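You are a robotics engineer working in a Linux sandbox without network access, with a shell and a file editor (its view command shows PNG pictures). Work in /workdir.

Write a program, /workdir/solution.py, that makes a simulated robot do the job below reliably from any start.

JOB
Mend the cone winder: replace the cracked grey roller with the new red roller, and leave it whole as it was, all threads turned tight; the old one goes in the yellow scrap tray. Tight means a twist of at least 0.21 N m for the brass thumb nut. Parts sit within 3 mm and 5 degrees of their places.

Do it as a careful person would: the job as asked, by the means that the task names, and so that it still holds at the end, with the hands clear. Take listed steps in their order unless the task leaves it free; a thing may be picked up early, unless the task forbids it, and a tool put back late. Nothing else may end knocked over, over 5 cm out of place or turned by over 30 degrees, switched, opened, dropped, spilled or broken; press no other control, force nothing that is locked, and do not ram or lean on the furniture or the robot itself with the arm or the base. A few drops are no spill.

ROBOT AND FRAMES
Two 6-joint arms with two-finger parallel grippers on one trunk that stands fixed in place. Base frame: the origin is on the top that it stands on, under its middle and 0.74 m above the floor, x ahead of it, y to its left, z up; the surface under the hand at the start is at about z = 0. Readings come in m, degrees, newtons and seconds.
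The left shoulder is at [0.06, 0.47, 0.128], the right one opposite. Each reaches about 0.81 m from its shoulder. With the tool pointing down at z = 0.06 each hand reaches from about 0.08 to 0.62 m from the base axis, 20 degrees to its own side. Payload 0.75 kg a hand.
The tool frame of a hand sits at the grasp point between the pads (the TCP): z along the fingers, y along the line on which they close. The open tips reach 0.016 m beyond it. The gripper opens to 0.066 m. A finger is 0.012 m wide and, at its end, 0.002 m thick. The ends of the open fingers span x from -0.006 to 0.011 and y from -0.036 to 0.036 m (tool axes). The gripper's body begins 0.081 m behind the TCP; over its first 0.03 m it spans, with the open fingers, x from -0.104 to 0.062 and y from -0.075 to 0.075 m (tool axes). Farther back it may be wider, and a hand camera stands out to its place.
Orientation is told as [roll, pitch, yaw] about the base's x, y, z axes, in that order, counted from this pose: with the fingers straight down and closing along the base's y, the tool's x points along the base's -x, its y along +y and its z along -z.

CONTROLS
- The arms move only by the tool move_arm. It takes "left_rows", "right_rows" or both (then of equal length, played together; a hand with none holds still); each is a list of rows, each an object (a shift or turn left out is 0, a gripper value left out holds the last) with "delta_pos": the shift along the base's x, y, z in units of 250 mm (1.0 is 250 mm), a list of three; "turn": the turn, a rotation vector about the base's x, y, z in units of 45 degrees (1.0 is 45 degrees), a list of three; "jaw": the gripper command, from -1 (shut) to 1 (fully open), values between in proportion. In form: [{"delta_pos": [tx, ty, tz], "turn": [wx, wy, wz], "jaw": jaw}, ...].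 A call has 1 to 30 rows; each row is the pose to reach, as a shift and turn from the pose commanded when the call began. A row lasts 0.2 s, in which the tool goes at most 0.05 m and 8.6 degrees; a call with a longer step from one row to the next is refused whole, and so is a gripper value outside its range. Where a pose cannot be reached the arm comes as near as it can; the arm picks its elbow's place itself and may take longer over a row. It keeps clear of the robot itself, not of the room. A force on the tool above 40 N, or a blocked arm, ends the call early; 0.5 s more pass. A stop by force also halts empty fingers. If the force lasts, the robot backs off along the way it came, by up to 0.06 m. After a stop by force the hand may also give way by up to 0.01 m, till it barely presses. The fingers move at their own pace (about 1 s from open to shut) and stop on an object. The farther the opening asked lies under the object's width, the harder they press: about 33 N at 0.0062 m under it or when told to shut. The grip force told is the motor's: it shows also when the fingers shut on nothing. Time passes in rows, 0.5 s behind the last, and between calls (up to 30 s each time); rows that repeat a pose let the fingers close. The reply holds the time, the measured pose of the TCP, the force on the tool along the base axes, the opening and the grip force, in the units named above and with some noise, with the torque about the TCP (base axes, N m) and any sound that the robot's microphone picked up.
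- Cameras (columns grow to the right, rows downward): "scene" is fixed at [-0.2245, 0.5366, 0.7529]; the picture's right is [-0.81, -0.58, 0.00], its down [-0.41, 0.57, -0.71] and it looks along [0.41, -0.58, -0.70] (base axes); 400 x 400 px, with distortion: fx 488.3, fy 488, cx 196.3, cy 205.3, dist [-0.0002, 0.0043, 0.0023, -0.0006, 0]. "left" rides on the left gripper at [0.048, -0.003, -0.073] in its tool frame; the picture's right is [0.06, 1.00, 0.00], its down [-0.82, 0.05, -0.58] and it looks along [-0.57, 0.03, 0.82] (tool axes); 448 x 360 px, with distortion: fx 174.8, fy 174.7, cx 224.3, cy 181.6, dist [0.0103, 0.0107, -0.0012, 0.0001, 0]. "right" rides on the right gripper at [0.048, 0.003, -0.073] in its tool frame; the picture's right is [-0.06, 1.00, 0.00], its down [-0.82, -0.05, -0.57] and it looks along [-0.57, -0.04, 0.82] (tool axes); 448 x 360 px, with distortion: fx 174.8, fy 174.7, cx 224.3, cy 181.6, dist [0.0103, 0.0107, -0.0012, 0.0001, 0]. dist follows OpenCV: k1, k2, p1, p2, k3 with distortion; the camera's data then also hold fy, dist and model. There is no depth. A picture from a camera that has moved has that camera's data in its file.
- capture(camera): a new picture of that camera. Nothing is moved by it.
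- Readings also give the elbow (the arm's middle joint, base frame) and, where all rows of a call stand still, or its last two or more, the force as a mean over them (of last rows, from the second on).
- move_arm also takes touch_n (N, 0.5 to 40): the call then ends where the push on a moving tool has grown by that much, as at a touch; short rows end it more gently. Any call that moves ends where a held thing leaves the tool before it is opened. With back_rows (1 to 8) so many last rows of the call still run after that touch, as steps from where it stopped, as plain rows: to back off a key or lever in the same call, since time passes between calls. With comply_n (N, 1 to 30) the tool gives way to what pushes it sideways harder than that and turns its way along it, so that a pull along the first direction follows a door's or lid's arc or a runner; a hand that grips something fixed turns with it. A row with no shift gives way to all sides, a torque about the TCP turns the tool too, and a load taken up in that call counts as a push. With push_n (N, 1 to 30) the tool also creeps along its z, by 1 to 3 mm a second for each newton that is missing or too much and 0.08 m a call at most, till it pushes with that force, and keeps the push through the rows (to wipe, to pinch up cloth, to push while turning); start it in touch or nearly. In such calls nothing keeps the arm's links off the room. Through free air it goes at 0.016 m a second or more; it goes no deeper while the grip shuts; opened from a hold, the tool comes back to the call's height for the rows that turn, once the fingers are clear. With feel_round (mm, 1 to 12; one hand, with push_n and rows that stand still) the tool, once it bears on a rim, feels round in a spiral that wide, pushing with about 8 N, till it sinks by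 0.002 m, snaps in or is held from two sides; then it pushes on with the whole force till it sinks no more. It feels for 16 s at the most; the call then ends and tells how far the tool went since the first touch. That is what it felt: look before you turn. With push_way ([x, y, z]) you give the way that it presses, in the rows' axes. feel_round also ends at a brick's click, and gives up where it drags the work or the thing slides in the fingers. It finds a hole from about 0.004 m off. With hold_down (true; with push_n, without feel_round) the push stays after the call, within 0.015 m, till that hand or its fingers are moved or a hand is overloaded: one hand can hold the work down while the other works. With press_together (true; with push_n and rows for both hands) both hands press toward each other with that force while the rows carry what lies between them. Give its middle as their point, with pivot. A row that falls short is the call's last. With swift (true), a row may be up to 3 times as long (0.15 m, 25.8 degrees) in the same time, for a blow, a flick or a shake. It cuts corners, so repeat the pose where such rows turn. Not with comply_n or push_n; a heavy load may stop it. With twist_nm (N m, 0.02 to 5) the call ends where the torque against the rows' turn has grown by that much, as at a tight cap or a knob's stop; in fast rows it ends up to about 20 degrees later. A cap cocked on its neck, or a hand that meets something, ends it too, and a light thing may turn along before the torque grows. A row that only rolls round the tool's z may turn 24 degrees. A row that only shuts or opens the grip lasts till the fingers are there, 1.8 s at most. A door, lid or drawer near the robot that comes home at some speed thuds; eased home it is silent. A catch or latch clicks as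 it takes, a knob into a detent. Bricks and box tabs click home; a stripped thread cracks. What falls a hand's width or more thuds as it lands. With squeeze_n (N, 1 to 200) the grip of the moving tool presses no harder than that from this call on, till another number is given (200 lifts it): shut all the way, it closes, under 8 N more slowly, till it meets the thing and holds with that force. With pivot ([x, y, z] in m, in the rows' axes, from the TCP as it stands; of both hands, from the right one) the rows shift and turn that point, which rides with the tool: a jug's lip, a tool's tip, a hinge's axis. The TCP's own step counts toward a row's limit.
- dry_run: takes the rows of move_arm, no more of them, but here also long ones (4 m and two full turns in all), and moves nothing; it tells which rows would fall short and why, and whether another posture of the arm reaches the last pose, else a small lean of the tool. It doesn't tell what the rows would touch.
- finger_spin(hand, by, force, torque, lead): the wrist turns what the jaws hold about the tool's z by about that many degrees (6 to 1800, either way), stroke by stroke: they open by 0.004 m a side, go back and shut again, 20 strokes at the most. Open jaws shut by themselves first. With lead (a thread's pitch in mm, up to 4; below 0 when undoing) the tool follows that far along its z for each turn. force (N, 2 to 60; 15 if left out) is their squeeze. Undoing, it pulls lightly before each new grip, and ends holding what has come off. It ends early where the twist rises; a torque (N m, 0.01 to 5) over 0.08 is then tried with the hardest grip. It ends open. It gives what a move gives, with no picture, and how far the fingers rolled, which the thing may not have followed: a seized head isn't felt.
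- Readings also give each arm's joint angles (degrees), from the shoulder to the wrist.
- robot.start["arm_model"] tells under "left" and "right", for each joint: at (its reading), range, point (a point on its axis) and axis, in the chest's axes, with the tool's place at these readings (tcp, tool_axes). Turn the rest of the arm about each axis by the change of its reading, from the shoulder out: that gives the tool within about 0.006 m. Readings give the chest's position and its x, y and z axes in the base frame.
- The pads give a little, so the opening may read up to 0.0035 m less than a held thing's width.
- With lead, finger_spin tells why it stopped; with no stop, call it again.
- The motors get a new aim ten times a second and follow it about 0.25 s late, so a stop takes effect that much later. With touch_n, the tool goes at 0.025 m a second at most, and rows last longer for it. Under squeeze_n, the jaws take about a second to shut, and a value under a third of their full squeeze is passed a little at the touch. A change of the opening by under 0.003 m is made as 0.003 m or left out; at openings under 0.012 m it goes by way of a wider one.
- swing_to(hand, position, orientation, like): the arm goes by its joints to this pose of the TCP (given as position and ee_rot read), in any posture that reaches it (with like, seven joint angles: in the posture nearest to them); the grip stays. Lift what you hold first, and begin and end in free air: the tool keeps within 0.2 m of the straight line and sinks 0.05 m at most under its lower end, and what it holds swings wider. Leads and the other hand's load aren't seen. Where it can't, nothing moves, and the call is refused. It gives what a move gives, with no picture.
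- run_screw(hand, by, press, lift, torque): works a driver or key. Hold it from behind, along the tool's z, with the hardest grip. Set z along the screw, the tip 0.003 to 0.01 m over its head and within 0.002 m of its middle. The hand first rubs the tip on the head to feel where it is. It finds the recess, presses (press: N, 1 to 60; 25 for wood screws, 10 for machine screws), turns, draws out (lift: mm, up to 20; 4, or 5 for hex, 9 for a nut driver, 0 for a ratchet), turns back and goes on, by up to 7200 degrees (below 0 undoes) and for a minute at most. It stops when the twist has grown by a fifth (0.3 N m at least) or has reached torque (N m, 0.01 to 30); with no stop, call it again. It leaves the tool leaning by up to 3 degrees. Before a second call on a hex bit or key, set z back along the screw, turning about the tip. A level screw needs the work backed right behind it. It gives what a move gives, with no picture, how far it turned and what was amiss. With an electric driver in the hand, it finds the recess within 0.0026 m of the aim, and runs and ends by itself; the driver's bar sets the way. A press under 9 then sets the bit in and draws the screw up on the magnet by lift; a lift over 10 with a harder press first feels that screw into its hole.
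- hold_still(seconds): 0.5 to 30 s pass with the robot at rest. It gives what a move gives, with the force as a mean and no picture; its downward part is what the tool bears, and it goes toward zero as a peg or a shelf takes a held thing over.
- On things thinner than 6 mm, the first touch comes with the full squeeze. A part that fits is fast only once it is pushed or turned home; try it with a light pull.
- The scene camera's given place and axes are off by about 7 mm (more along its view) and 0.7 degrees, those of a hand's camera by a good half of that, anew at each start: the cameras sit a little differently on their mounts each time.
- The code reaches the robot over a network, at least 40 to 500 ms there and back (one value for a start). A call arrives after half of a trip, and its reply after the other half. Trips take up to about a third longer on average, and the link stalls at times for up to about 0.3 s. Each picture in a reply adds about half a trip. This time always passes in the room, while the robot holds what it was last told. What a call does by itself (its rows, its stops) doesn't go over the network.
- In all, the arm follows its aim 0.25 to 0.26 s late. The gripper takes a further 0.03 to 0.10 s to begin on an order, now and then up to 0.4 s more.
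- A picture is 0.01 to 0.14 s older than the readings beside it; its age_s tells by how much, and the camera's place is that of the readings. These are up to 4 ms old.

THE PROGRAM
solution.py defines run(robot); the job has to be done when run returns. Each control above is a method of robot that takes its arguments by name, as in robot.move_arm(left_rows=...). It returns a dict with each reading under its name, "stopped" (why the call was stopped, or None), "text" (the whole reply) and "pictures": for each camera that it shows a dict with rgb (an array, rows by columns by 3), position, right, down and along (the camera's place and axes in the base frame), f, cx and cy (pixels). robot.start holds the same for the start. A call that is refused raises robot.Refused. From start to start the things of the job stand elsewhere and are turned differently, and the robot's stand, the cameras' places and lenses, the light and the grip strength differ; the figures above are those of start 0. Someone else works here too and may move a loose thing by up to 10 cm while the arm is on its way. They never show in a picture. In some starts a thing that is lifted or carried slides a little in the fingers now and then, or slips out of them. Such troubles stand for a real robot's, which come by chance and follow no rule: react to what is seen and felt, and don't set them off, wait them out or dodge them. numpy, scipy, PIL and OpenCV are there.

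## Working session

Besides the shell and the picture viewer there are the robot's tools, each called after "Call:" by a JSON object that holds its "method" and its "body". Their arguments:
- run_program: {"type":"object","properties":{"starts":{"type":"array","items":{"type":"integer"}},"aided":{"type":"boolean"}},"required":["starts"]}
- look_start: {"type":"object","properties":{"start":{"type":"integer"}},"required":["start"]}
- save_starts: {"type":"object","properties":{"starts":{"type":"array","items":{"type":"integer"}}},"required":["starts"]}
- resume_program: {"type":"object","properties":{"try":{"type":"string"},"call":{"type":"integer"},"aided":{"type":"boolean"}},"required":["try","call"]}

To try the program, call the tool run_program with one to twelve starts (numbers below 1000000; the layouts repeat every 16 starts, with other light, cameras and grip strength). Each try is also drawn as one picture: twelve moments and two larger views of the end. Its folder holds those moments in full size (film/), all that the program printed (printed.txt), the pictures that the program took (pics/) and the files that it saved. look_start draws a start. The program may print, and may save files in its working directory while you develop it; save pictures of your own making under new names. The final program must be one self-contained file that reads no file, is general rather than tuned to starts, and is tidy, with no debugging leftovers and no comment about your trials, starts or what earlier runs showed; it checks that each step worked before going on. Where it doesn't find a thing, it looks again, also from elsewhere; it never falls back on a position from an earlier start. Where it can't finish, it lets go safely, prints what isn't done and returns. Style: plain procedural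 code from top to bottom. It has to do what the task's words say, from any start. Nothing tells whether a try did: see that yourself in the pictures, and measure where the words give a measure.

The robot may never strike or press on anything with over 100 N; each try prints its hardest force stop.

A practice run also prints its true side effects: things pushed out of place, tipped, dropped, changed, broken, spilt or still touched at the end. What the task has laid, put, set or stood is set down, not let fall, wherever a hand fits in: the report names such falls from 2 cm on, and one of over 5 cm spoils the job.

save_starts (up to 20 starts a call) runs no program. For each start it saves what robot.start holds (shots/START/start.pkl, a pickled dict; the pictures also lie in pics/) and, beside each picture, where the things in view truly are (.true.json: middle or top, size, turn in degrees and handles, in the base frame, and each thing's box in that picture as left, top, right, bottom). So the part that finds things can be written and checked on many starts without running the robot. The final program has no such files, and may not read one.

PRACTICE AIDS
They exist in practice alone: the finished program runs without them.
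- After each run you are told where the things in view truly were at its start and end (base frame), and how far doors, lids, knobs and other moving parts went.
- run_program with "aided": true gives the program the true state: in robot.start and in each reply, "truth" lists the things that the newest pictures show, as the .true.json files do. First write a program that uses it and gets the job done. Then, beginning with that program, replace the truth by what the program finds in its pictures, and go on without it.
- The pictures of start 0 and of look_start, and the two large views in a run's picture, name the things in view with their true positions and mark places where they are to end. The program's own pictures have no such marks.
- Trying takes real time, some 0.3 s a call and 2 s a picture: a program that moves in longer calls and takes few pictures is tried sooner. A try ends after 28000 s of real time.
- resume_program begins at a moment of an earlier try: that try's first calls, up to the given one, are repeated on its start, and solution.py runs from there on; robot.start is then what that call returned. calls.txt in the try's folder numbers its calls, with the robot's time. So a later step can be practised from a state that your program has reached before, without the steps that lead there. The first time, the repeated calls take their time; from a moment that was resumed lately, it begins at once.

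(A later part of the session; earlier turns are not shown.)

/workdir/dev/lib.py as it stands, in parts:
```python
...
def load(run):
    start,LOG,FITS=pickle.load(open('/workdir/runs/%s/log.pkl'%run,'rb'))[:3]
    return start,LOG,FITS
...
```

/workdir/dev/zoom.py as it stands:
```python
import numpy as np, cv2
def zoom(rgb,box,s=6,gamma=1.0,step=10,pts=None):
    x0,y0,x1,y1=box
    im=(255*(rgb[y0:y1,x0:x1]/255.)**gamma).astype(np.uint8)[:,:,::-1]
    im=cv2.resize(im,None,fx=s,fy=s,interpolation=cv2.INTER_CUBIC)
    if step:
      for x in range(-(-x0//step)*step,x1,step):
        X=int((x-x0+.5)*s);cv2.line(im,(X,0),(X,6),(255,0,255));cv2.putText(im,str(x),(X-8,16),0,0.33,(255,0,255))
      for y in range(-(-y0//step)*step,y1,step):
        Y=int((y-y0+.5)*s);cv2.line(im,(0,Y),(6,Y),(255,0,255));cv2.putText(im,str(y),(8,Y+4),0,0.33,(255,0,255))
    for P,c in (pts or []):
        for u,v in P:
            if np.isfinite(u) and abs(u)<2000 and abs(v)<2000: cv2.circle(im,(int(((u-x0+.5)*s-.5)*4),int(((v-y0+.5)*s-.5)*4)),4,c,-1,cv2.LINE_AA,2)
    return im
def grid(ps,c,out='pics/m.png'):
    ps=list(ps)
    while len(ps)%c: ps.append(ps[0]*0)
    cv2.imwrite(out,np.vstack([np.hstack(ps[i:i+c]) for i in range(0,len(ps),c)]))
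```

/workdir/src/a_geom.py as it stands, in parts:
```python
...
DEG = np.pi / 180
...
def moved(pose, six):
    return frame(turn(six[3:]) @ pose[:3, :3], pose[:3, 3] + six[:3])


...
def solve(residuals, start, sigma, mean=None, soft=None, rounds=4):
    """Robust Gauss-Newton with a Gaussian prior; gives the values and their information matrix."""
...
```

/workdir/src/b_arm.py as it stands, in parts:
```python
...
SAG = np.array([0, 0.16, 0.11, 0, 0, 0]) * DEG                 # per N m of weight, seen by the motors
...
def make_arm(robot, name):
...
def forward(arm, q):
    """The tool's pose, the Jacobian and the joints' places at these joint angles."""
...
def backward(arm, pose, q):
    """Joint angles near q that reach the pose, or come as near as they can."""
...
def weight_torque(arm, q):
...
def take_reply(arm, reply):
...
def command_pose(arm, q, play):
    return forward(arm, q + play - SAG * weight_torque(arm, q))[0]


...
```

```bash
cd /workdir && cat > dev/tq.py <<'EOF'
exec(open('/workdir/dev/lib.py').read())
run,a0,a1=sys.argv[1],int(sys.argv[2]),int(sys.argv[3])
name=sys.argv[4] if len(sys.argv)>4 else 'right'
s,LOG,F=load(run)
a=make_arm(SimpleNamespace(start=s),name)
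cmd=command_pose(a,a.q,np.zeros(6));qc=a.q.copy()
for i,(n,k,r) in enumerate(LOG[:a1]):
    if n=='move_arm' and name+'_rows' in k and isinstance(r,dict):
        q0=a.q;take_reply(a,r)
        row=k[name+'_rows'][-1]
        step=np.r_[np.array(row.get('delta_pos',[0,0,0]))*.25,np.array(row.get('turn',[0,0,0]))*45*DEG]
        cmd=moved(cmd,step);qc0=qc;qc=backward(a,cmd,a.q)
        Jv=forward(a,a.q)[1][:3]
        tau=-np.linalg.solve(np.linalg.pinv(Jv.T)[:,:3],r[name+'_contact_force'])
        if i+1>=a0:
            f=lambda v:' '.join('%6.2f'%x for x in v)
            print('%3d'%(i+1),'cmd',f((qc-qc0)[:5]/DEG),'| dq',f((a.q-q0)[:5]/DEG),'| e',f((qc-a.q+SAG*weight_torque(a,a.q))[:5]/DEG),'| tau',f(tau),'| T',f(r[name+'_ft_torque']),'| %.1f'%(a.width*1e3))
EOF
python3 dev/tq.py 014_start0 20 100;python3 dev/tq.py 014_start0 362 380
```

```text
 21 cmd  -2.48  -3.71  15.93   5.34 -28.62 | dq  -2.11  -3.63  15.70   4.75 -28.42 | e  -0.16  -1.32   0.45   0.52  -0.15 | tau  -0.95  -0.07   8.77 | T  -0.39   0.01   0.03 | 66.1
 23 cmd -26.32 -33.84  23.39   0.17  37.13 | dq -26.06 -34.96  23.62   0.45  36.24 | e  -0.41  -0.88   0.19   0.24   0.74 | tau  -0.37  -2.13   5.02 | T   0.39  -0.16  -0.04 | 66.1
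 24 cmd -39.08  12.64  -8.99 -10.27  -1.21 | dq -39.19  11.31  -7.83 -10.08  -0.92 | e  -0.30   0.64  -0.97   0.05   0.45 | tau  -0.30   0.98  -5.55 | T   0.02   0.42  -0.09 | 66.1
 26 cmd -25.77   8.29  -8.36   0.15  -4.78 | dq -25.63   8.37  -8.24  -0.17  -4.99 | e  -0.44   0.73  -1.08   0.37   0.66 | tau  -0.24   0.44  -6.55 | T  -0.01   0.40  -0.11 | 66.1
 28 cmd  65.01 -19.83  16.79   9.85   5.52 | dq  64.81 -19.88  16.51   9.54   6.12 | e  -0.25   0.42  -0.81   0.67   0.05 | tau   0.49   1.20  -5.31 | T  -0.38   0.15   0.03 | 66.1
 29 cmd  26.30  56.05 -57.68   0.32   0.74 | dq  25.89  56.36 -57.57   0.76   0.30 | e   0.17   1.09  -0.92   0.24   0.49 | tau  -0.49  -0.26 -11.50 | T   0.34  -0.20  -0.05 | 66.1
 31 cmd   0.21   0.52   4.59  -0.27  -3.99 | dq   0.24   0.74   3.35  -0.31  -3.56 | e   0.14   0.87   0.32   0.28   0.06 | tau   0.16   3.36   4.58 | T  -0.40   0.08  -0.03 | 54.9
 33 cmd  -0.17   0.28   1.28   0.06  -0.92 | dq   0.03   0.44   1.62  -0.00  -1.21 | e  -0.06   0.72  -0.02   0.34   0.35 | tau  -0.48   2.14   5.08 | T  -0.37   0.15   0.02 | 54.9
 34 cmd  -0.07   0.46   1.30   0.02  -1.40 | dq   0.02   0.43   0.71  -0.01  -0.82 | e  -0.15   0.75   0.57   0.37  -0.23 | tau  -0.85   2.97   4.14 | T  -0.39   0.01   0.01 | 54.9
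 35 cmd  -0.09   0.45   0.81   0.03  -1.05 | dq  -0.00   0.67   0.76  -0.00  -1.11 | e  -0.23   0.55   0.62   0.41  -0.16 | tau   0.27   2.27   3.07 | T  -0.40   0.10   0.00 | 54.9
 36 cmd  -0.08   0.45   0.19   0.03  -0.20 | dq  -0.01   0.40   0.33   0.01  -0.19 | e  -0.30   0.61   0.48   0.42  -0.17 | tau  -0.33   0.68  -3.95 | T   0.39  -0.04  -0.02 | 54.9
 37 cmd  -0.07  -3.07   1.93   0.03  -2.21 | dq  -0.14  -0.86   1.55  -0.01  -2.08 | e  -0.23  -1.62   0.87   0.46  -0.30 | tau   0.04  -0.84  10.96 | T  -0.40   0.22  -0.03 | 54.9
 38 cmd   0.16  -0.13  -1.20   0.03   1.04 | dq  -0.01  -0.16  -0.14   0.01   0.53 | e  -0.06  -1.59  -0.20   0.48   0.21 | tau   0.34  -4.27  -3.43 | T   0.36  -0.18   0.02 | 54.9
 39 cmd   0.08  -0.08  -0.25   0.01   0.11 | dq   0.01  -0.31  -0.32   0.05   0.22 | e   0.02  -1.38  -0.13   0.45   0.10 | tau   0.25  -2.54   3.75 | T  -0.37  -0.04   0.03 | 54.9
 40 cmd   0.08   0.49   0.82  -0.08  -0.38 | dq  -0.02  -0.04   0.30   0.04  -0.36 | e   0.11  -0.85   0.39   0.32   0.08 | tau   0.03   0.31   9.60 | T  -0.39   0.02   0.07 | 54.9
 41 cmd   0.09   0.00  -0.00  -0.08   0.06 | dq   0.26  -0.10   0.19  -0.22  -0.07 | e  -0.07  -0.75   0.21   0.46   0.22 | tau   0.80  -1.36   3.59 | T   0.27   0.06   0.00 | 54.9
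 42 cmd  -0.18   0.00   0.00   0.15  -0.36 | dq  -0.00  -0.01  -0.03  -0.00   0.03 | e  -0.24  -0.74   0.23   0.61  -0.18 | tau  -0.45  -1.48  -2.87 | T   0.13  -0.14  -0.01 | 54.9
 43 cmd  -0.18   0.00  -0.00   0.15  -0.14 | dq  -0.24   0.05  -0.12   0.39  -0.10 | e  -0.18  -0.79   0.36   0.37  -0.22 | tau  -0.76  -0.57   4.53 | T  -0.44   0.01  -0.02 | 54.9
 44 cmd   0.00   0.00  -0.00  -0.00   0.00 | dq  -0.03  -0.07   0.08   0.04  -0.10 | e  -0.15  -0.72   0.28   0.33  -0.12 | tau   0.10  -0.73   3.26 | T  -0.29   0.02  -0.02 | 33.6
 46 cmd  -0.47  -1.03  -1.66   0.66   1.66 | dq  -0.17  -0.41  -1.06   0.25   1.37 | e  -0.45  -1.34  -0.32   0.74   0.17 | tau  -0.40  -4.08  -4.53 | T   0.39  -0.20  -0.03 | 33.6
 47 cmd  -0.23  -0.34  -1.13   0.32   1.37 | dq  -0.31  -0.11  -1.30   0.63   1.46 | e  -0.38  -1.57  -0.15   0.44   0.09 | tau  -0.26  -4.49  -3.94 | T   0.37  -0.01   0.01 | 33.6
 48 cmd   0.16  -0.12  -1.38  -0.31   1.50 | dq  -0.01  -0.15  -1.13  -0.00   1.28 | e  -0.20  -1.54  -0.40   0.13   0.31 | tau  -0.91  -4.25  -2.35 | T   0.41   0.04  -0.05 | 33.6
 49 cmd   0.09  -0.10  -1.22  -0.31   1.41 | dq   0.15  -0.10  -1.26  -0.36   1.44 | e  -0.26  -1.54  -0.36   0.18   0.27 | tau  -0.75  -4.46  -3.69 | T   0.38  -0.15  -0.03 | 33.6
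 50 cmd  -0.16  -0.04  -1.33   0.08   1.38 | dq  -0.26  -0.10  -1.10  -0.04   1.29 | e  -0.16  -1.49  -0.59   0.30   0.36 | tau  -0.03  -4.15  -3.31 | T   0.44  -0.03   0.03 | 33.6
 51 cmd   0.21  -0.04  -1.37   0.09   1.28 | dq   0.01  -0.10  -1.77  -0.02   1.63 | e   0.04  -1.43  -0.19   0.40   0.00 | tau   0.09  -4.29  -4.45 | T   0.40   0.02  -0.01 | 33.6
 52 cmd   0.19   0.15  -1.33   0.11   1.15 | dq   0.30  -0.04  -1.12   0.05   0.76 | e  -0.06  -1.24  -0.40   0.46   0.40 | tau   0.25  -3.54  -0.86 | T   0.30   0.04   0.04 | 33.6
 54 cmd -25.90 -54.76  65.49  -0.76  -8.40 | dq -25.68 -56.24  65.13  -0.65  -8.87 | e  -0.28  -0.74  -0.03   0.35   0.87 | tau  -0.15  -2.01   3.98 | T   0.32  -0.23  -0.01 | 33.6
 55 cmd -50.70  33.63 -32.50   0.17  -0.22 | dq -50.58  32.84 -31.89   0.33  -0.07 | e  -0.40   0.65  -0.64   0.20   0.72 | tau  -0.10  -0.59  -7.88 | T   0.11  -0.39  -0.07 | 33.6
 56 cmd   0.16   5.11  12.99  -0.00 -17.74 | dq  -0.10   5.23  11.86  -0.17 -17.28 | e  -0.14   0.57   0.46   0.36   0.26 | tau   0.06   2.16   3.37 | T   0.04   0.38   0.00 | 33.6
 58 cmd  -0.46   0.97   1.31   0.84  -2.15 | dq  -0.21   0.96   1.60   0.83  -2.38 | e  -0.40   0.58   0.15   0.38   0.49 | tau  -0.27   2.14   3.31 | T  -0.10   0.40   0.03 | 33.6
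 59 cmd  -0.10   0.36   0.68   0.04  -1.19 | dq  -0.14   0.34   0.53   0.02  -0.87 | e  -0.36   0.60   0.29   0.40   0.17 | tau  -0.05   2.14   2.35 | T  -0.10   0.35   0.02 | 33.6
 60 cmd   0.16   0.31   0.48   0.03  -0.98 | dq  -0.01   0.28   0.29   0.12  -0.87 | e  -0.19   0.64   0.48   0.31   0.06 | tau  -0.01   3.66   4.14 | T  -0.18   0.63   0.03 | 33.6
 61 cmd   0.00  -0.00   0.00   0.00  -0.00 | dq  -0.04   0.03   0.33   0.23  -0.46 | e  -0.15   0.60   0.15   0.08   0.53 | tau  -0.18   2.07   3.15 | T  -0.09   0.39   0.01 | 50.8
 62 cmd  -0.00  -4.56  -4.10  -0.07   6.53 | dq   0.03  -2.79  -3.32  -0.14   6.10 | e  -0.18  -1.20  -0.60   0.15   0.95 | tau   0.40  -3.56  -3.16 | T   0.11  -0.39  -0.01 | 50.8
 64 cmd  -0.00  -2.27  -4.30  -0.12   6.57 | dq  -0.01  -2.46  -3.99  -0.00   6.45 | e  -0.17  -1.02  -0.90   0.03   1.07 | tau   0.18  -3.88  -3.17 | T   0.10  -0.40  -0.03 | 65.8
 65 cmd  51.23 -31.37  33.11  -1.31  -0.30 | dq  51.19 -31.65  31.61  -1.59   0.13 | e  -0.13  -1.31   0.60   0.31   0.64 | tau   0.64  -2.01   5.04 | T   0.37  -0.20   0.00 | 65.8
 66 cmd  21.31  58.49 -71.59   0.24  12.69 | dq  21.00  57.76 -71.17   0.56  13.63 | e   0.17   0.44   0.20  -0.00  -0.30 | tau   0.20  -0.22  -8.92 | T   0.12   0.02   0.03 | 65.8
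 68 cmd  -0.18   1.37   4.37  -0.20  -5.67 | dq   0.08   1.45   3.31  -0.12  -5.17 | e  -0.09   0.37   1.25  -0.08  -0.79 | tau   0.30   3.02   4.33 | T  -0.40   0.03   0.06 | 42.3
 70 cmd  -0.09   0.34   1.00  -0.20  -1.18 | dq  -0.09   0.22   1.35  -0.13  -1.53 | e  -0.09   0.50   0.90  -0.15  -0.45 | tau  -0.44   2.45   3.37 | T  -0.32   0.20  -0.06 | 42.3
 71 cmd  -0.00   0.32   1.23  -0.07  -1.49 | dq  -0.02   0.22   1.29   0.01  -1.51 | e  -0.07   0.60   0.83  -0.24  -0.43 | tau  -0.40   3.01   3.59 | T  -0.36   0.22   0.01 | 42.3
 72 cmd   0.16   0.33   1.15  -0.08  -1.56 | dq  -0.02   0.61   0.66  -0.18  -1.13 | e   0.12   0.32   1.31  -0.14  -0.86 | tau   0.30   2.90   3.46 | T  -0.33   0.25  -0.05 | 42.3
 73 cmd   0.05   0.54   0.48   0.10  -0.89 | dq   0.01   0.41   0.85  -0.04  -1.39 | e   0.15   0.45   0.94  -0.00  -0.36 | tau  -0.03   2.76   2.37 | T  -0.42   0.07   0.07 | 42.3
 74 cmd   0.01   0.00  -0.01   0.22  -0.28 | dq  -0.37   0.10   0.68   0.02  -0.36 | e   0.53   0.36   0.24   0.19  -0.28 | tau   1.83   1.92  -1.88 | T   0.29  -0.07   0.17 | 43.4
 75 cmd   0.41  -2.20  -0.73   0.10   0.42 | dq   0.65  -0.34  -0.51   0.46  -0.09 | e   0.29  -1.51   0.03  -0.16   0.23 | tau   0.07  -2.32   4.42 | T  -0.13  -0.08   0.05 | 42.3
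 76 cmd  -0.24  -0.08  -0.14  -0.33   0.45 | dq  -0.01  -0.21   0.03   0.04   0.60 | e   0.06  -1.38  -0.15  -0.54   0.08 | tau   0.15  -4.40  -3.75 | T   0.43  -0.05  -0.02 | 42.3
 77 cmd  -0.24  -0.00   0.00  -0.37  -0.43 | dq  -0.29   0.04  -0.33  -0.34  -0.33 | e   0.11  -1.42   0.19  -0.57  -0.02 | tau  -0.10  -2.84  -1.36 | T   0.16   0.04   0.00 | 42.3
 78 cmd   0.16   0.00  -0.00  -0.03   0.63 | dq   0.04  -0.09  -0.08  -0.29   0.58 | e   0.23  -1.33   0.26  -0.32   0.02 | tau   0.50  -2.89   0.46 | T   0.32   0.00   0.00 | 42.3
 79 cmd  -0.00   0.00  -0.00   0.00   0.00 | dq   0.04  -0.04   0.03  -0.06   0.14 | e   0.20  -1.29   0.24  -0.25  -0.11 | tau   0.83  -1.54  -1.39 | T   0.08   0.03   0.01 | 26.9
 80 cmd  -0.42   0.03  -0.04   0.91  -0.16 | dq  -0.06  -0.02   0.01   0.35  -0.37 | e  -0.17  -1.24   0.19   0.30   0.10 | tau  -0.95  -2.69  -3.57 | T   0.34  -0.26  -0.03 | 26.9
 81 cmd   0.00   0.00  -0.00  -0.00   0.00 | dq  -0.03   0.02  -0.10   0.03   0.17 | e  -0.13  -1.26   0.29   0.27  -0.07 | tau   0.03  -2.98  -0.39 | T   0.36  -0.10  -0.06 | 35.0
 83 cmd   0.22   0.06  -0.12  -0.50   0.27 | dq   0.01  -0.15  -0.25  -0.04   0.47 | e   0.07  -1.05   0.41  -0.19  -0.27 | tau  -0.13  -2.88  -6.46 | T   0.37  -0.23   0.01 | 35.0
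 84 cmd  -0.02   1.95   0.53   0.16  -0.72 | dq   0.01   0.33   0.45   0.26  -0.97 | e   0.05   0.57   0.49  -0.29  -0.02 | tau  -0.05   0.42  -4.98 | T   0.36  -0.18  -0.04 | 35.0
 85 cmd  -0.02  -0.00   0.00  -0.10   0.28 | dq  -0.04   0.05  -0.01  -0.19   0.03 | e   0.06   0.52   0.50  -0.20   0.24 | tau  -0.30   1.31   1.01 | T   0.30   0.01   0.01 | 35.0
 86 cmd   0.15   0.00  -0.00   0.09   0.26 | dq  -0.02   0.05  -0.01   0.10   0.56 | e   0.23   0.48   0.51  -0.21  -0.06 | tau   0.30   0.63  -4.93 | T   0.31  -0.09   0.04 | 35.0
 87 cmd   0.03  -0.00  -0.00  -0.08  -0.31 | dq   0.03   0.22  -0.15  -0.03   0.15 | e   0.23   0.26   0.65  -0.26  -0.52 | tau   0.21  -0.98 -11.07 | T   0.37  -0.22   0.04 | 35.0
 88 cmd  -0.00  -0.00   0.00  -0.00   0.00 | dq  -0.01  -0.05   0.08  -0.00  -0.35 | e   0.24   0.31   0.57  -0.26  -0.17 | tau   0.01   3.16   4.00 | T  -0.45   0.05   0.02 | 26.9
 89 cmd  -0.14  -0.06   0.11   0.36  -0.17 | dq   0.08   0.04  -0.11  -0.16   0.06 | e   0.02   0.21   0.80   0.26  -0.40 | tau   0.10   2.03   2.09 | T  -0.01   0.35  -0.10 | 26.9
 90 cmd   0.00   0.00  -0.00  -0.00   0.00 | dq  -0.02  -0.01   0.02   0.03   0.09 | e   0.03   0.22   0.78   0.23  -0.50 | tau  -0.09  -0.57  -6.18 | T   0.33  -0.19  -0.04 | 35.0
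 91 cmd   0.05   0.10  -0.19  -0.37   0.10 | dq   0.04   0.04  -0.04  -0.07  -0.03 | e   0.04   0.28   0.62  -0.07  -0.37 | tau   0.40  -0.29  -7.69 | T   0.34  -0.18   0.04 | 35.0
 92 cmd  -0.10  -0.91  -0.82   0.21   0.41 | dq  -0.02  -0.04  -0.21   0.26   0.07 | e  -0.04  -0.58   0.01  -0.12  -0.02 | tau   0.01  -2.24  -6.62 | T   0.11   0.00  -0.01 | 35.0
 93 cmd  -0.08   0.00  -0.00  -0.08   0.18 | dq  -0.20  -0.04   0.00   0.19  -0.03 | e   0.08  -0.54   0.01  -0.39   0.19 | tau  -0.42  -2.33  -4.81 | T   0.34  -0.20   0.03 | 35.0
 94 cmd   0.16  -0.00   0.00  -0.24   0.22 | dq  -0.04   0.05  -0.26   0.03   0.31 | e   0.29  -0.59   0.27  -0.66   0.10 | tau   0.05  -1.54  -2.65 | T   0.25   0.02   0.00 | 35.0
 95 cmd   0.16   0.00   0.00  -0.27   0.33 | dq   0.16  -0.05  -0.00  -0.45   0.30 | e   0.29  -0.54   0.28  -0.48   0.13 | tau   0.50  -2.00  -4.76 | T   0.40   0.02  -0.01 | 35.0
 96 cmd   0.00   0.00  -0.00  -0.00   0.00 | dq   0.03  -0.00  -0.01   0.03   0.11 | e   0.26  -0.54   0.29  -0.51   0.01 | tau   0.31   0.40  -4.47 | T   0.42  -0.01   0.02 | 27.3
 97 cmd  -0.40  -0.41   0.72   0.67  -1.11 | dq   0.06  -0.13   0.22  -0.06  -0.45 | e  -0.21  -0.81   0.79   0.22  -0.64 | tau  -0.41   2.58   9.75 | T  -0.57  -0.01  -0.01 | 27.3
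 98 cmd   0.00  -0.00   0.00  -0.00  -0.00 | dq  -0.04  -0.05   0.26  -0.00  -0.53 | e  -0.16  -0.77   0.53   0.23  -0.11 | tau  -0.00  -1.26  -1.01 | T   0.39  -0.04  -0.05 | 35.3
 99 cmd   0.05  -0.07   0.12  -0.06   0.11 | dq  -0.20  -0.05   0.05   0.42   0.14 | e   0.09  -0.79   0.59  -0.25  -0.14 | tau   0.03  -0.59   3.68 | T  -0.04   0.11   0.01 | 35.3
100 cmd   0.00   0.00  -0.00  -0.00   0.00 | dq  -0.01   0.01  -0.06   0.06   0.24 | e   0.10  -0.80   0.65  -0.31  -0.38 | tau   0.12  -0.15   4.15 | T  -0.33  -0.11   0.02 | 27.3
362 cmd  -0.61   0.06  -0.09   0.76   0.24 | dq  -0.25  -0.10   0.13   0.34   0.64 | e  -0.30  -1.20   0.17  -0.02  -0.70 | tau  -0.77   0.47  -3.74 | T   0.24   0.08  -0.12 | 25.5
363 cmd   0.00   0.00  -0.00  -0.00   0.00 | dq  -0.13  -0.07   0.05  -0.26  -0.40 | e  -0.17  -1.13   0.12   0.24  -0.30 | tau  -0.21  -2.04  -3.64 | T  -0.21   0.05  -0.03 | 35.3
364 cmd   0.56   0.08  -0.14  -0.97  -0.25 | dq   0.15  -0.01  -0.31  -0.44  -0.54 | e   0.24  -1.04   0.29  -0.28  -0.01 | tau   1.13  -1.05   2.77 | T  -0.35   0.16  -0.03 | 35.3
365 cmd   0.04   0.00  -0.00   0.16   0.67 | dq   0.04   0.00  -0.04   0.19   0.16 | e   0.25  -1.05   0.33  -0.31   0.49 | tau   0.64  -1.49   1.46 | T   0.37  -0.19   0.07 | 35.3
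366 cmd   0.00   0.98   0.39  -0.07   0.22 | dq  -0.05  -0.01  -0.00   0.02   0.46 | e   0.30  -0.06   0.73  -0.41   0.25 | tau   0.15   0.61   2.18 | T   0.20  -0.04   0.01 | 35.3
367 cmd  -0.00   0.00  -0.00   0.00  -0.00 | dq   0.06  -0.02   0.10   0.01   0.14 | e   0.24  -0.04   0.63  -0.42   0.10 | tau  -0.43   0.07  -1.86 | T   0.36  -0.06  -0.05 | 25.5
368 cmd  -0.26  -0.28   0.47   0.23  -0.83 | dq   0.03  -0.04   0.05  -0.06  -0.04 | e  -0.05  -0.28   1.05  -0.12  -0.69 | tau  -0.21   3.60   9.01 | T  -0.52  -0.05  -0.02 | 25.5
369 cmd   0.00  -0.00   0.00   0.00  -0.00 | dq   0.01   0.02   0.05  -0.23  -0.05 | e  -0.06  -0.29   1.00   0.11  -0.64 | tau   0.15   1.48   4.82 | T  -0.32   0.18   0.00 | 35.3
370 cmd   0.25   0.28  -0.47  -0.44   0.30 | dq  -0.01  -0.00   0.39  -0.02  -0.30 | e   0.20  -0.01   0.14  -0.30  -0.04 | tau  -0.23  -1.59  -7.87 | T   0.43  -0.06   0.03 | 35.3
371 cmd  -0.04  -0.00   0.00   0.26  -0.57 | dq  -0.03   0.01  -0.13   0.22  -0.11 | e   0.20  -0.02   0.27  -0.26  -0.50 | tau  -0.35  -0.54  -7.27 | T  -0.18  -0.07  -0.02 | 35.3
372 cmd  -0.00   0.00  -0.00   0.03  -0.27 | dq   0.01   0.01  -0.07   0.23  -0.18 | e   0.19  -0.03   0.34  -0.46  -0.60 | tau   0.06   0.32  -5.57 | T  -0.40  -0.05   0.08 | 35.3
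373 cmd  -0.00  -0.00   0.00   0.00  -0.00 | dq   0.03  -0.02   0.07  -0.04   0.08 | e   0.16  -0.01   0.28  -0.42  -0.68 | tau  -0.32   2.96   0.48 | T  -0.41   0.04  -0.01 | 25.5
374 cmd  -0.55   0.34  -0.54   1.10   0.60 | dq  -0.15   0.22  -0.51   0.29   0.88 | e  -0.25   0.11   0.25   0.40  -0.96 | tau  -0.91   1.09 -10.63 | T   0.30  -0.12  -0.09 | 25.5
375 cmd   0.00   0.00  -0.00   0.00   0.00 | dq  -0.09  -0.01  -0.27   0.20  -0.16 | e  -0.15   0.12   0.52   0.20  -0.80 | tau  -0.76   0.51  -8.30 | T  -0.41  -0.09   0.01 | 35.3
376 cmd   0.61   0.27  -0.48  -1.54   0.99 | dq   0.09   0.13  -0.34  -0.77   0.21 | e   0.37   0.27   0.38  -0.57  -0.01 | tau   0.70  -0.23  -6.20 | T   0.25  -0.11   0.03 | 35.3
377 cmd   0.11   1.02   0.19   0.14   0.13 | dq   0.16   0.99   0.12  -0.07  -0.04 | e   0.32   0.30   0.45  -0.36   0.15 | tau   0.46   0.94  -4.12 | T   0.31  -0.02   0.01 | 35.3
```

```bash
cd /workdir && cat > dev/tq.py <<'EOF'
exec(open('/workdir/dev/lib.py').read())
def table(run,name='right'):
    s,LOG,F=load(run)
    a=make_arm(SimpleNamespace(start=s),name)
    cmd=command_pose(a,a.q,np.zeros(6));qc=a.q.copy();out=[]
    for i,(n,k,r) in enumerate(LOG):
        if n=='move_arm' and name+'_rows' in k and isinstance(r,dict):
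            q0=a.q;take_reply(a,r)
            row=k[name+'_rows'][-1]
            step=np.r_[np.array(row.get('delta_pos',[0,0,0]))*.25,np.array(row.get('turn',[0,0,0]))*45*DEG]
            cmd=moved(cmd,step);qc0=qc;qc=backward(a,cmd,a.q)
            pose,J,pts=forward(a,a.q)
            Jw=np.vstack([np.cross(J[3:].T,pts[4]-pts).T,J[3:]])
            tau=-Jw.T@np.r_[r[name+'_contact_force'],r[name+'_ft_torque']]
            out.append(SimpleNamespace(call=i+1,cmd=(qc-qc0)/DEG,dq=(a.q-q0)/DEG,e=(qc-a.q+SAG*weight_torque(a,a.q))/DEG,tau=tau,w=a.width*1e3,load=weight_torque(a,a.q),q=a.q,pts=pts,J=J,rows=len(k[name+'_rows']),grip=r[name+'_grasp_force']))
    return out
if __name__=='__main__' and len(sys.argv)>3:
    f=lambda v:' '.join('%5.2f'%x for x in v)
    for o in table(sys.argv[1],*sys.argv[4:]):
        if int(sys.argv[2])<=o.call<=int(sys.argv[3]): print('%3d'%o.call,'cmd',f(o.cmd[:5]),'| dq',f(o.dq[:5]),'| e',f(o.e[:5]),'| tau',f(o.tau),'| %.1f'%o.w)
    print(o.pts)
EOF
python3 dev/tq.py 014_start0 28 100;python3 dev/tq.py 014_start0 362 380
```

```text
 28 cmd 65.01 -19.83 16.79  9.85  5.52 | dq 64.81 -19.88 16.51  9.54  6.12 | e -0.25  0.42 -0.81  0.67  0.05 | tau  0.23  1.07 -2.52  0.12 -0.39  0.02 | 66.1
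 29 cmd 26.30 56.05 -57.68  0.32  0.74 | dq 25.89 56.36 -57.57  0.76  0.30 | e  0.17  1.09 -0.92  0.24  0.49 | tau -0.27  2.28 -1.89  0.12  0.38 -0.04 | 66.1
 31 cmd  0.21  0.52  4.59 -0.27 -3.99 | dq  0.24  0.74  3.35 -0.31 -3.56 | e  0.14  0.87  0.32  0.28  0.06 | tau  0.16  2.45  2.13  0.01 -0.41 -0.04 | 54.9
 33 cmd -0.17  0.28  1.28  0.06 -0.92 | dq  0.03  0.44  1.62 -0.00 -1.21 | e -0.06  0.72 -0.02  0.34  0.35 | tau -0.46  0.98  1.67 -0.06 -0.39  0.01 | 54.9
 34 cmd -0.07  0.46  1.30  0.02 -1.40 | dq  0.02  0.43  0.71 -0.01 -0.82 | e -0.15  0.75  0.57  0.37 -0.23 | tau -0.76  2.11  1.90  0.08 -0.38 -0.00 | 54.9
 35 cmd -0.09  0.45  0.81  0.03 -1.05 | dq -0.00  0.67  0.76 -0.00 -1.11 | e -0.23  0.55  0.62  0.41 -0.16 | tau  0.23  1.51  1.31 -0.01 -0.41 -0.01 | 54.9
 36 cmd -0.08  0.45  0.19  0.03 -0.20 | dq -0.01  0.40  0.33  0.01 -0.19 | e -0.30  0.61  0.48  0.42 -0.17 | tau -0.23  1.97 -0.10 -0.05  0.39 -0.01 | 54.9
 37 cmd -0.07 -3.07  1.93  0.03 -2.21 | dq -0.14 -0.86  1.55 -0.01 -2.08 | e -0.23 -1.62  0.87  0.46 -0.30 | tau -0.03 -3.70  1.47 -0.13 -0.44 -0.04 | 54.9
 38 cmd  0.16 -0.13 -1.20  0.03  1.04 | dq -0.01 -0.16 -0.14  0.01  0.53 | e -0.06 -1.59 -0.20  0.48  0.21 | tau  0.27 -3.70 -2.37  0.09  0.39  0.03 | 54.9
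 39 cmd  0.08 -0.08 -0.25  0.01  0.11 | dq  0.01 -0.31 -0.32  0.05  0.22 | e  0.02 -1.38 -0.13  0.45  0.10 | tau  0.14 -3.99 -0.78  0.13 -0.35  0.02 | 54.9
 40 cmd  0.08  0.49  0.82 -0.08 -0.38 | dq -0.02 -0.04  0.30  0.04 -0.36 | e  0.11 -0.85  0.39  0.32  0.08 | tau -0.13 -2.04  1.79  0.08 -0.39  0.06 | 54.9
 41 cmd  0.09  0.00 -0.00 -0.08  0.06 | dq  0.26 -0.10  0.19 -0.22 -0.07 | e -0.07 -0.75  0.21  0.46  0.22 | tau  0.65 -2.04  0.36 -0.12  0.25  0.01 | 54.9
 42 cmd -0.18  0.00  0.00  0.15 -0.36 | dq -0.00 -0.01 -0.03 -0.00  0.03 | e -0.24 -0.74  0.23  0.61 -0.18 | tau -0.37 -0.91 -1.15  0.10  0.16 -0.01 | 54.9
 43 cmd -0.18  0.00 -0.00  0.15 -0.14 | dq -0.24  0.05 -0.12  0.39 -0.10 | e -0.18 -0.79  0.36  0.37 -0.22 | tau -0.68 -2.02  0.25  0.09 -0.43 -0.03 | 54.9
 44 cmd  0.00  0.00 -0.00 -0.00  0.00 | dq -0.03 -0.07  0.08  0.04 -0.10 | e -0.15 -0.72  0.28  0.33 -0.12 | tau  0.07 -1.80  0.05  0.04 -0.29 -0.03 | 33.6
 46 cmd -0.47 -1.03 -1.66  0.66  1.66 | dq -0.17 -0.41 -1.06  0.25  1.37 | e -0.45 -1.34 -0.32  0.74  0.17 | tau -0.31 -3.23 -2.47  0.10  0.43 -0.02 | 33.6
 47 cmd -0.23 -0.34 -1.13  0.32  1.37 | dq -0.31 -0.11 -1.30  0.63  1.46 | e -0.38 -1.57 -0.15  0.44  0.09 | tau -0.25 -3.88 -2.61 -0.08  0.36  0.03 | 33.6
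 48 cmd  0.16 -0.12 -1.38 -0.31  1.50 | dq -0.01 -0.15 -1.13 -0.00  1.28 | e -0.20 -1.54 -0.40  0.13  0.31 | tau -0.76 -3.90 -2.15 -0.14  0.39 -0.03 | 33.6
 49 cmd  0.09 -0.10 -1.22 -0.31  1.41 | dq  0.15 -0.10 -1.26 -0.36  1.44 | e -0.26 -1.54 -0.36  0.18  0.27 | tau -0.63 -3.86 -2.50  0.05  0.41 -0.02 | 33.6
 50 cmd -0.16 -0.04 -1.33  0.08  1.38 | dq -0.26 -0.10 -1.10 -0.04  1.29 | e -0.16 -1.49 -0.59  0.30  0.36 | tau -0.07 -3.56 -2.25 -0.08  0.43  0.05 | 33.6
 51 cmd  0.21 -0.04 -1.37  0.09  1.28 | dq  0.01 -0.10 -1.77 -0.02  1.63 | e  0.04 -1.43 -0.19  0.40  0.00 | tau  0.09 -3.56 -2.58 -0.12  0.38  0.00 | 33.6
 52 cmd  0.19  0.15 -1.33  0.11  1.15 | dq  0.30 -0.04 -1.12  0.05  0.76 | e -0.06 -1.24 -0.40  0.46  0.40 | tau  0.14 -3.50 -1.63 -0.11  0.28  0.05 | 33.6
 54 cmd -25.90 -54.76 65.49 -0.76 -8.40 | dq -25.68 -56.24 65.13 -0.65 -8.87 | e -0.28 -0.74 -0.03  0.35  0.87 | tau -0.09 -1.81  1.18 -0.02  0.39  0.00 | 33.6
 55 cmd -50.70 33.63 -32.50  0.17 -0.22 | dq -50.58 32.84 -31.89  0.33 -0.07 | e -0.40  0.65 -0.64  0.20  0.72 | tau  0.05  1.08 -2.55 -0.12  0.39 -0.06 | 33.6
 56 cmd  0.16  5.11 12.99 -0.00 -17.74 | dq -0.10  5.23 11.86 -0.17 -17.28 | e -0.14  0.57  0.46  0.36  0.26 | tau  0.04  1.41  1.78 -0.04 -0.38 -0.01 | 33.6
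 58 cmd -0.46  0.97  1.31  0.84 -2.15 | dq -0.21  0.96  1.60  0.83 -2.38 | e -0.40  0.58  0.15  0.38  0.49 | tau -0.26  1.35  1.71  0.10 -0.40  0.01 | 33.6
 59 cmd -0.10  0.36  0.68  0.04 -1.19 | dq -0.14  0.34  0.53  0.02 -0.87 | e -0.36  0.60  0.29  0.40  0.17 | tau -0.06  1.60  1.44  0.10 -0.35  0.01 | 33.6
 60 cmd  0.16  0.31  0.48  0.03 -0.98 | dq -0.01  0.28  0.29  0.12 -0.87 | e -0.19  0.64  0.48  0.31  0.06 | tau -0.03  2.68  2.44  0.17 -0.63  0.00 | 33.6
 61 cmd  0.00 -0.00  0.00  0.00 -0.00 | dq -0.04  0.03  0.33  0.23 -0.46 | e -0.15  0.60  0.15  0.08  0.53 | tau -0.17  1.30  1.62  0.08 -0.39 -0.01 | 50.8
 62 cmd -0.00 -4.56 -4.10 -0.07  6.53 | dq  0.03 -2.79 -3.32 -0.14  6.10 | e -0.18 -1.20 -0.60  0.15  0.95 | tau  0.32 -3.05 -2.39 -0.11  0.39  0.01 | 50.8
 64 cmd -0.00 -2.27 -4.30 -0.12  6.57 | dq -0.01 -2.46 -3.99 -0.00  6.45 | e -0.17 -1.02 -0.90  0.03  1.07 | tau  0.14 -3.44 -2.63 -0.11  0.40 -0.01 | 65.8
 65 cmd 51.23 -31.37 33.11 -1.31 -0.30 | dq 51.19 -31.65 31.61 -1.59  0.13 | e -0.13 -1.31  0.60  0.31  0.64 | tau  0.33 -1.80  1.65 -0.07  0.41  0.01 | 65.8
 66 cmd 21.31 58.49 -71.59  0.24 12.69 | dq 21.00 57.76 -71.17  0.56 13.63 | e  0.17  0.44  0.20 -0.00 -0.30 | tau  0.23  1.64 -1.61 -0.05  0.11  0.03 | 65.8
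 68 cmd -0.18  1.37  4.37 -0.20 -5.67 | dq  0.08  1.45  3.31 -0.12 -5.17 | e -0.09  0.37  1.25 -0.08 -0.79 | tau  0.19  2.08  1.85  0.10 -0.39  0.05 | 42.3
 70 cmd -0.09  0.34  1.00 -0.20 -1.18 | dq -0.09  0.22  1.35 -0.13 -1.53 | e -0.09  0.50  0.90 -0.15 -0.45 | tau -0.33  1.66  1.42 -0.10 -0.37 -0.07 | 42.3
 71 cmd -0.00  0.32  1.23 -0.07 -1.49 | dq -0.02  0.22  1.29  0.01 -1.51 | e -0.07  0.60  0.83 -0.24 -0.43 | tau -0.37  2.19  1.69 -0.09 -0.41  0.00 | 42.3
 72 cmd  0.16  0.33  1.15 -0.08 -1.56 | dq -0.02  0.61  0.66 -0.18 -1.13 | e  0.12  0.32  1.31 -0.14 -0.86 | tau  0.31  2.11  1.63 -0.14 -0.39 -0.06 | 42.3
 73 cmd  0.05  0.54  0.48  0.10 -0.89 | dq  0.01  0.41  0.85 -0.04 -1.39 | e  0.15  0.45  0.94 -0.00 -0.36 | tau -0.10  2.16  1.31  0.08 -0.42  0.06 | 42.3
 74 cmd  0.01  0.00 -0.01  0.22 -0.28 | dq -0.37  0.10  0.68  0.02 -0.36 | e  0.53  0.36  0.24  0.19 -0.28 | tau  1.47  2.89  0.79  0.02  0.29  0.18 | 43.4
 75 cmd  0.41 -2.20 -0.73  0.10  0.42 | dq  0.65 -0.34 -0.51  0.46 -0.09 | e  0.29 -1.51  0.03 -0.16  0.23 | tau -0.06 -3.73 -0.27  0.12 -0.10  0.05 | 42.3
 76 cmd -0.24 -0.08 -0.14 -0.33  0.45 | dq -0.01 -0.21  0.03  0.04  0.60 | e  0.06 -1.38 -0.15 -0.54  0.08 | tau  0.15 -3.69 -2.34 -0.09  0.42 -0.01 | 42.3
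 77 cmd -0.24 -0.00  0.00 -0.37 -0.43 | dq -0.29  0.04 -0.33 -0.34 -0.33 | e  0.11 -1.42  0.19 -0.57 -0.02 | tau -0.10 -2.76 -1.42 -0.09  0.14  0.00 | 42.3
 78 cmd  0.16  0.00 -0.00 -0.03  0.63 | dq  0.04 -0.09 -0.08 -0.29  0.58 | e  0.23 -1.33  0.26 -0.32  0.02 | tau  0.42 -3.06 -0.92 -0.10  0.30  0.01 | 42.3
 79 cmd -0.00  0.00 -0.00  0.00  0.00 | dq  0.04 -0.04  0.03 -0.06  0.14 | e  0.20 -1.29  0.24 -0.25 -0.11 | tau  0.71 -1.36 -0.92 -0.05  0.07  0.01 | 26.9
 80 cmd -0.42  0.03 -0.04  0.91 -0.16 | dq -0.06 -0.02  0.01  0.35 -0.37 | e -0.17 -1.24  0.19  0.30  0.10 | tau -0.79 -1.83 -1.54  0.13  0.41 -0.02 | 26.9
 81 cmd  0.00  0.00 -0.00 -0.00  0.00 | dq -0.03  0.02 -0.10  0.03  0.17 | e -0.13 -1.26  0.29  0.27 -0.07 | tau  0.07 -2.90 -1.07 -0.03  0.37 -0.05 | 35.0
 83 cmd  0.22  0.06 -0.12 -0.50  0.27 | dq  0.01 -0.15 -0.25 -0.04  0.47 | e  0.07 -1.05  0.41 -0.19 -0.27 | tau -0.09 -1.37 -2.18  0.10  0.42  0.02 | 35.0
 84 cmd -0.02  1.95  0.53  0.16 -0.72 | dq  0.01  0.33  0.45  0.26 -0.97 | e  0.05  0.57  0.49 -0.29 -0.02 | tau  0.05  2.00 -0.41  0.05  0.40 -0.03 | 35.0
 85 cmd -0.02 -0.00  0.00 -0.10  0.28 | dq -0.04  0.05 -0.01 -0.19  0.03 | e  0.06  0.52  0.50 -0.20  0.24 | tau -0.27  1.53  1.08 -0.10  0.28  0.02 | 35.0
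 86 cmd  0.15  0.00 -0.00  0.09  0.26 | dq -0.02  0.05 -0.01  0.10  0.56 | e  0.23  0.48  0.51 -0.21 -0.06 | tau  0.27  2.14 -0.38 -0.00  0.32  0.05 | 35.0
 87 cmd  0.03 -0.00 -0.00 -0.08 -0.31 | dq  0.03  0.22 -0.15 -0.03  0.15 | e  0.23  0.26  0.65 -0.26 -0.52 | tau  0.24  1.80 -2.24  0.10  0.42  0.05 | 35.0
 88 cmd -0.00 -0.00  0.00 -0.00  0.00 | dq -0.01 -0.05  0.08 -0.00 -0.35 | e  0.24  0.31  0.57 -0.26 -0.17 | tau -0.02  2.22  1.80  0.09 -0.44  0.01 | 26.9
 89 cmd -0.14 -0.06  0.11  0.36 -0.17 | dq  0.08  0.04 -0.11 -0.16  0.06 | e  0.02  0.21  0.80  0.26 -0.40 | tau  0.19  1.70  1.22 -0.34 -0.12 -0.10 | 26.9
 90 cmd  0.00  0.00 -0.00 -0.00  0.00 | dq -0.02 -0.01  0.02  0.03  0.09 | e  0.03  0.22  0.78  0.23 -0.50 | tau  0.01  1.12 -1.12  0.07  0.37 -0.03 | 35.0
 91 cmd  0.05  0.10 -0.19 -0.37  0.10 | dq  0.04  0.04 -0.04 -0.07 -0.03 | e  0.04  0.28  0.62 -0.07 -0.37 | tau  0.37  1.78 -1.29  0.07  0.38  0.05 | 35.0
 92 cmd -0.10 -0.91 -0.82  0.21  0.41 | dq -0.02 -0.04 -0.21  0.26  0.07 | e -0.04 -0.58  0.01 -0.12 -0.02 | tau  0.07 -0.93 -2.23 -0.04  0.10 -0.01 | 35.0
 93 cmd -0.08  0.00 -0.00 -0.08  0.18 | dq -0.20 -0.04  0.00  0.19 -0.03 | e  0.08 -0.54  0.01 -0.39  0.19 | tau -0.37 -1.16 -1.63  0.09  0.39  0.04 | 35.0
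 94 cmd  0.16 -0.00  0.00 -0.24  0.22 | dq -0.04  0.05 -0.26  0.03  0.31 | e  0.29 -0.59  0.27 -0.66  0.10 | tau  0.06 -0.92 -1.00 -0.09  0.23  0.01 | 35.0
 95 cmd  0.16  0.00  0.00 -0.27  0.33 | dq  0.16 -0.05 -0.00 -0.45  0.30 | e  0.29 -0.54  0.28 -0.48  0.13 | tau  0.48 -0.81 -1.48 -0.14  0.37 -0.00 | 35.0
 96 cmd  0.00  0.00 -0.00 -0.00  0.00 | dq  0.03 -0.00 -0.01  0.03  0.11 | e  0.26 -0.54  0.29 -0.51  0.01 | tau  0.29  1.86 -0.30 -0.11  0.40  0.03 | 27.3
 97 cmd -0.40 -0.41  0.72  0.67 -1.11 | dq  0.06 -0.13  0.22 -0.06 -0.45 | e -0.21 -0.81  0.79  0.22 -0.64 | tau -0.41  0.18  2.57  0.18 -0.54 -0.02 | 27.3
 98 cmd  0.00 -0.00  0.00 -0.00 -0.00 | dq -0.04 -0.05  0.26 -0.00 -0.53 | e -0.16 -0.77  0.53  0.23 -0.11 | tau  0.05 -0.81 -0.39 -0.09  0.38 -0.04 | 35.3
 99 cmd  0.05 -0.07  0.12 -0.06  0.11 | dq -0.20 -0.05  0.05  0.42  0.14 | e  0.09 -0.79  0.59 -0.25 -0.14 | tau -0.03 -1.56  0.39 -0.09 -0.07  0.01 | 35.3
100 cmd  0.00  0.00 -0.00 -0.00  0.00 | dq -0.01  0.01 -0.06  0.06  0.24 | e  0.10 -0.80  0.65 -0.31 -0.38 | tau  0.04 -1.38  0.48  0.21 -0.28  0.01 | 27.3
[[ 0.06 -0.47  0.08]
 [ 0.06 -0.47  0.13]
 [ 0.09 -0.28  0.36]
 [ 0.12 -0.09  0.3 ]
 [ 0.13  0.01  0.27]
 [ 0.13  0.    0.16]]
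362 cmd -0.61  0.06 -0.09  0.76  0.24 | dq -0.25 -0.10  0.13  0.34  0.64 | e -0.30 -1.20  0.17 -0.02 -0.70 | tau -0.49  1.61 -0.49 -0.15  0.23 -0.11 | 25.5
363 cmd  0.00  0.00 -0.00 -0.00  0.00 | dq -0.13 -0.07  0.05 -0.26 -0.40 | e -0.17 -1.13  0.12  0.24 -0.30 | tau -0.13 -1.70 -2.04 -0.03 -0.21 -0.04 | 35.3
364 cmd  0.56  0.08 -0.14 -0.97 -0.25 | dq  0.15 -0.01 -0.31 -0.44 -0.54 | e  0.24 -1.04  0.29 -0.28 -0.01 | tau  0.97 -2.20 -0.16 -0.11 -0.37 -0.04 | 35.3
365 cmd  0.04  0.00 -0.00  0.16  0.67 | dq  0.04  0.00 -0.04  0.19  0.16 | e  0.25 -1.05  0.33 -0.31  0.49 | tau  0.45 -1.63  0.08  0.15  0.39  0.08 | 35.3
366 cmd  0.00  0.98  0.39 -0.07  0.22 | dq -0.05 -0.01 -0.00  0.02  0.46 | e  0.30 -0.06  0.73 -0.41  0.25 | tau  0.11  0.40  1.02  0.01  0.20  0.02 | 35.3
367 cmd -0.00  0.00 -0.00  0.00 -0.00 | dq  0.06 -0.02  0.10  0.01  0.14 | e  0.24 -0.04  0.63 -0.42  0.10 | tau -0.30  0.86 -0.06 -0.01  0.37 -0.04 | 25.5
368 cmd -0.26 -0.28  0.47  0.23 -0.83 | dq  0.03 -0.04  0.05 -0.06 -0.04 | e -0.05 -0.28  1.05 -0.12 -0.69 | tau -0.22  1.54  3.35  0.11 -0.51 -0.04 | 25.5
369 cmd  0.00 -0.00  0.00  0.00 -0.00 | dq  0.01  0.02  0.05 -0.23 -0.05 | e -0.06 -0.29  1.00  0.11 -0.64 | tau  0.10  0.24  1.52 -0.13 -0.34 -0.01 | 35.3
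370 cmd  0.25  0.28 -0.47 -0.44  0.30 | dq -0.01 -0.00  0.39 -0.02 -0.30 | e  0.20 -0.01  0.14 -0.30 -0.04 | tau -0.17  0.43 -2.24  0.01  0.43  0.04 | 35.3
371 cmd -0.04 -0.00  0.00  0.26 -0.57 | dq -0.03  0.01 -0.13  0.22 -0.11 | e  0.20 -0.02  0.27 -0.26 -0.50 | tau -0.21  0.88 -2.21  0.08 -0.17 -0.03 | 35.3
372 cmd -0.00  0.00 -0.00  0.03 -0.27 | dq  0.01  0.01 -0.07  0.23 -0.18 | e  0.19 -0.03  0.34 -0.46 -0.60 | tau  0.05  1.25 -1.62  0.13 -0.39  0.07 | 35.3
373 cmd -0.00 -0.00  0.00  0.00 -0.00 | dq  0.03 -0.02  0.07 -0.04  0.08 | e  0.16 -0.01  0.28 -0.42 -0.68 | tau -0.24  2.84  1.05  0.02 -0.41 -0.02 | 25.5
374 cmd -0.55  0.34 -0.54  1.10  0.60 | dq -0.15  0.22 -0.51  0.29  0.88 | e -0.25  0.11  0.25  0.40 -0.96 | tau -0.54  3.96 -1.81  0.04  0.32 -0.08 | 25.5
375 cmd  0.00  0.00 -0.00  0.00  0.00 | dq -0.09 -0.01 -0.27  0.20 -0.16 | e -0.15  0.12  0.52  0.20 -0.80 | tau -0.54  2.07 -2.20  0.15 -0.39 -0.01 | 35.3
376 cmd  0.61  0.27 -0.48 -1.54  0.99 | dq  0.09  0.13 -0.34 -0.77  0.21 | e  0.37  0.27  0.38 -0.57 -0.01 | tau  0.64  1.41 -1.35  0.08  0.26  0.04 | 35.3
377 cmd  0.11  1.02  0.19  0.14  0.13 | dq  0.16  0.99  0.12 -0.07 -0.04 | e  0.32  0.30  0.45 -0.36  0.15 | tau  0.44  2.32 -0.27 -0.02  0.31  0.02 | 35.3
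[[ 0.06 -0.47  0.08]
 [ 0.06 -0.47  0.13]
 [ 0.09 -0.28  0.36]
 [ 0.12 -0.09  0.3 ]
 [ 0.13  0.01  0.27]
 [ 0.13  0.    0.16]]
```

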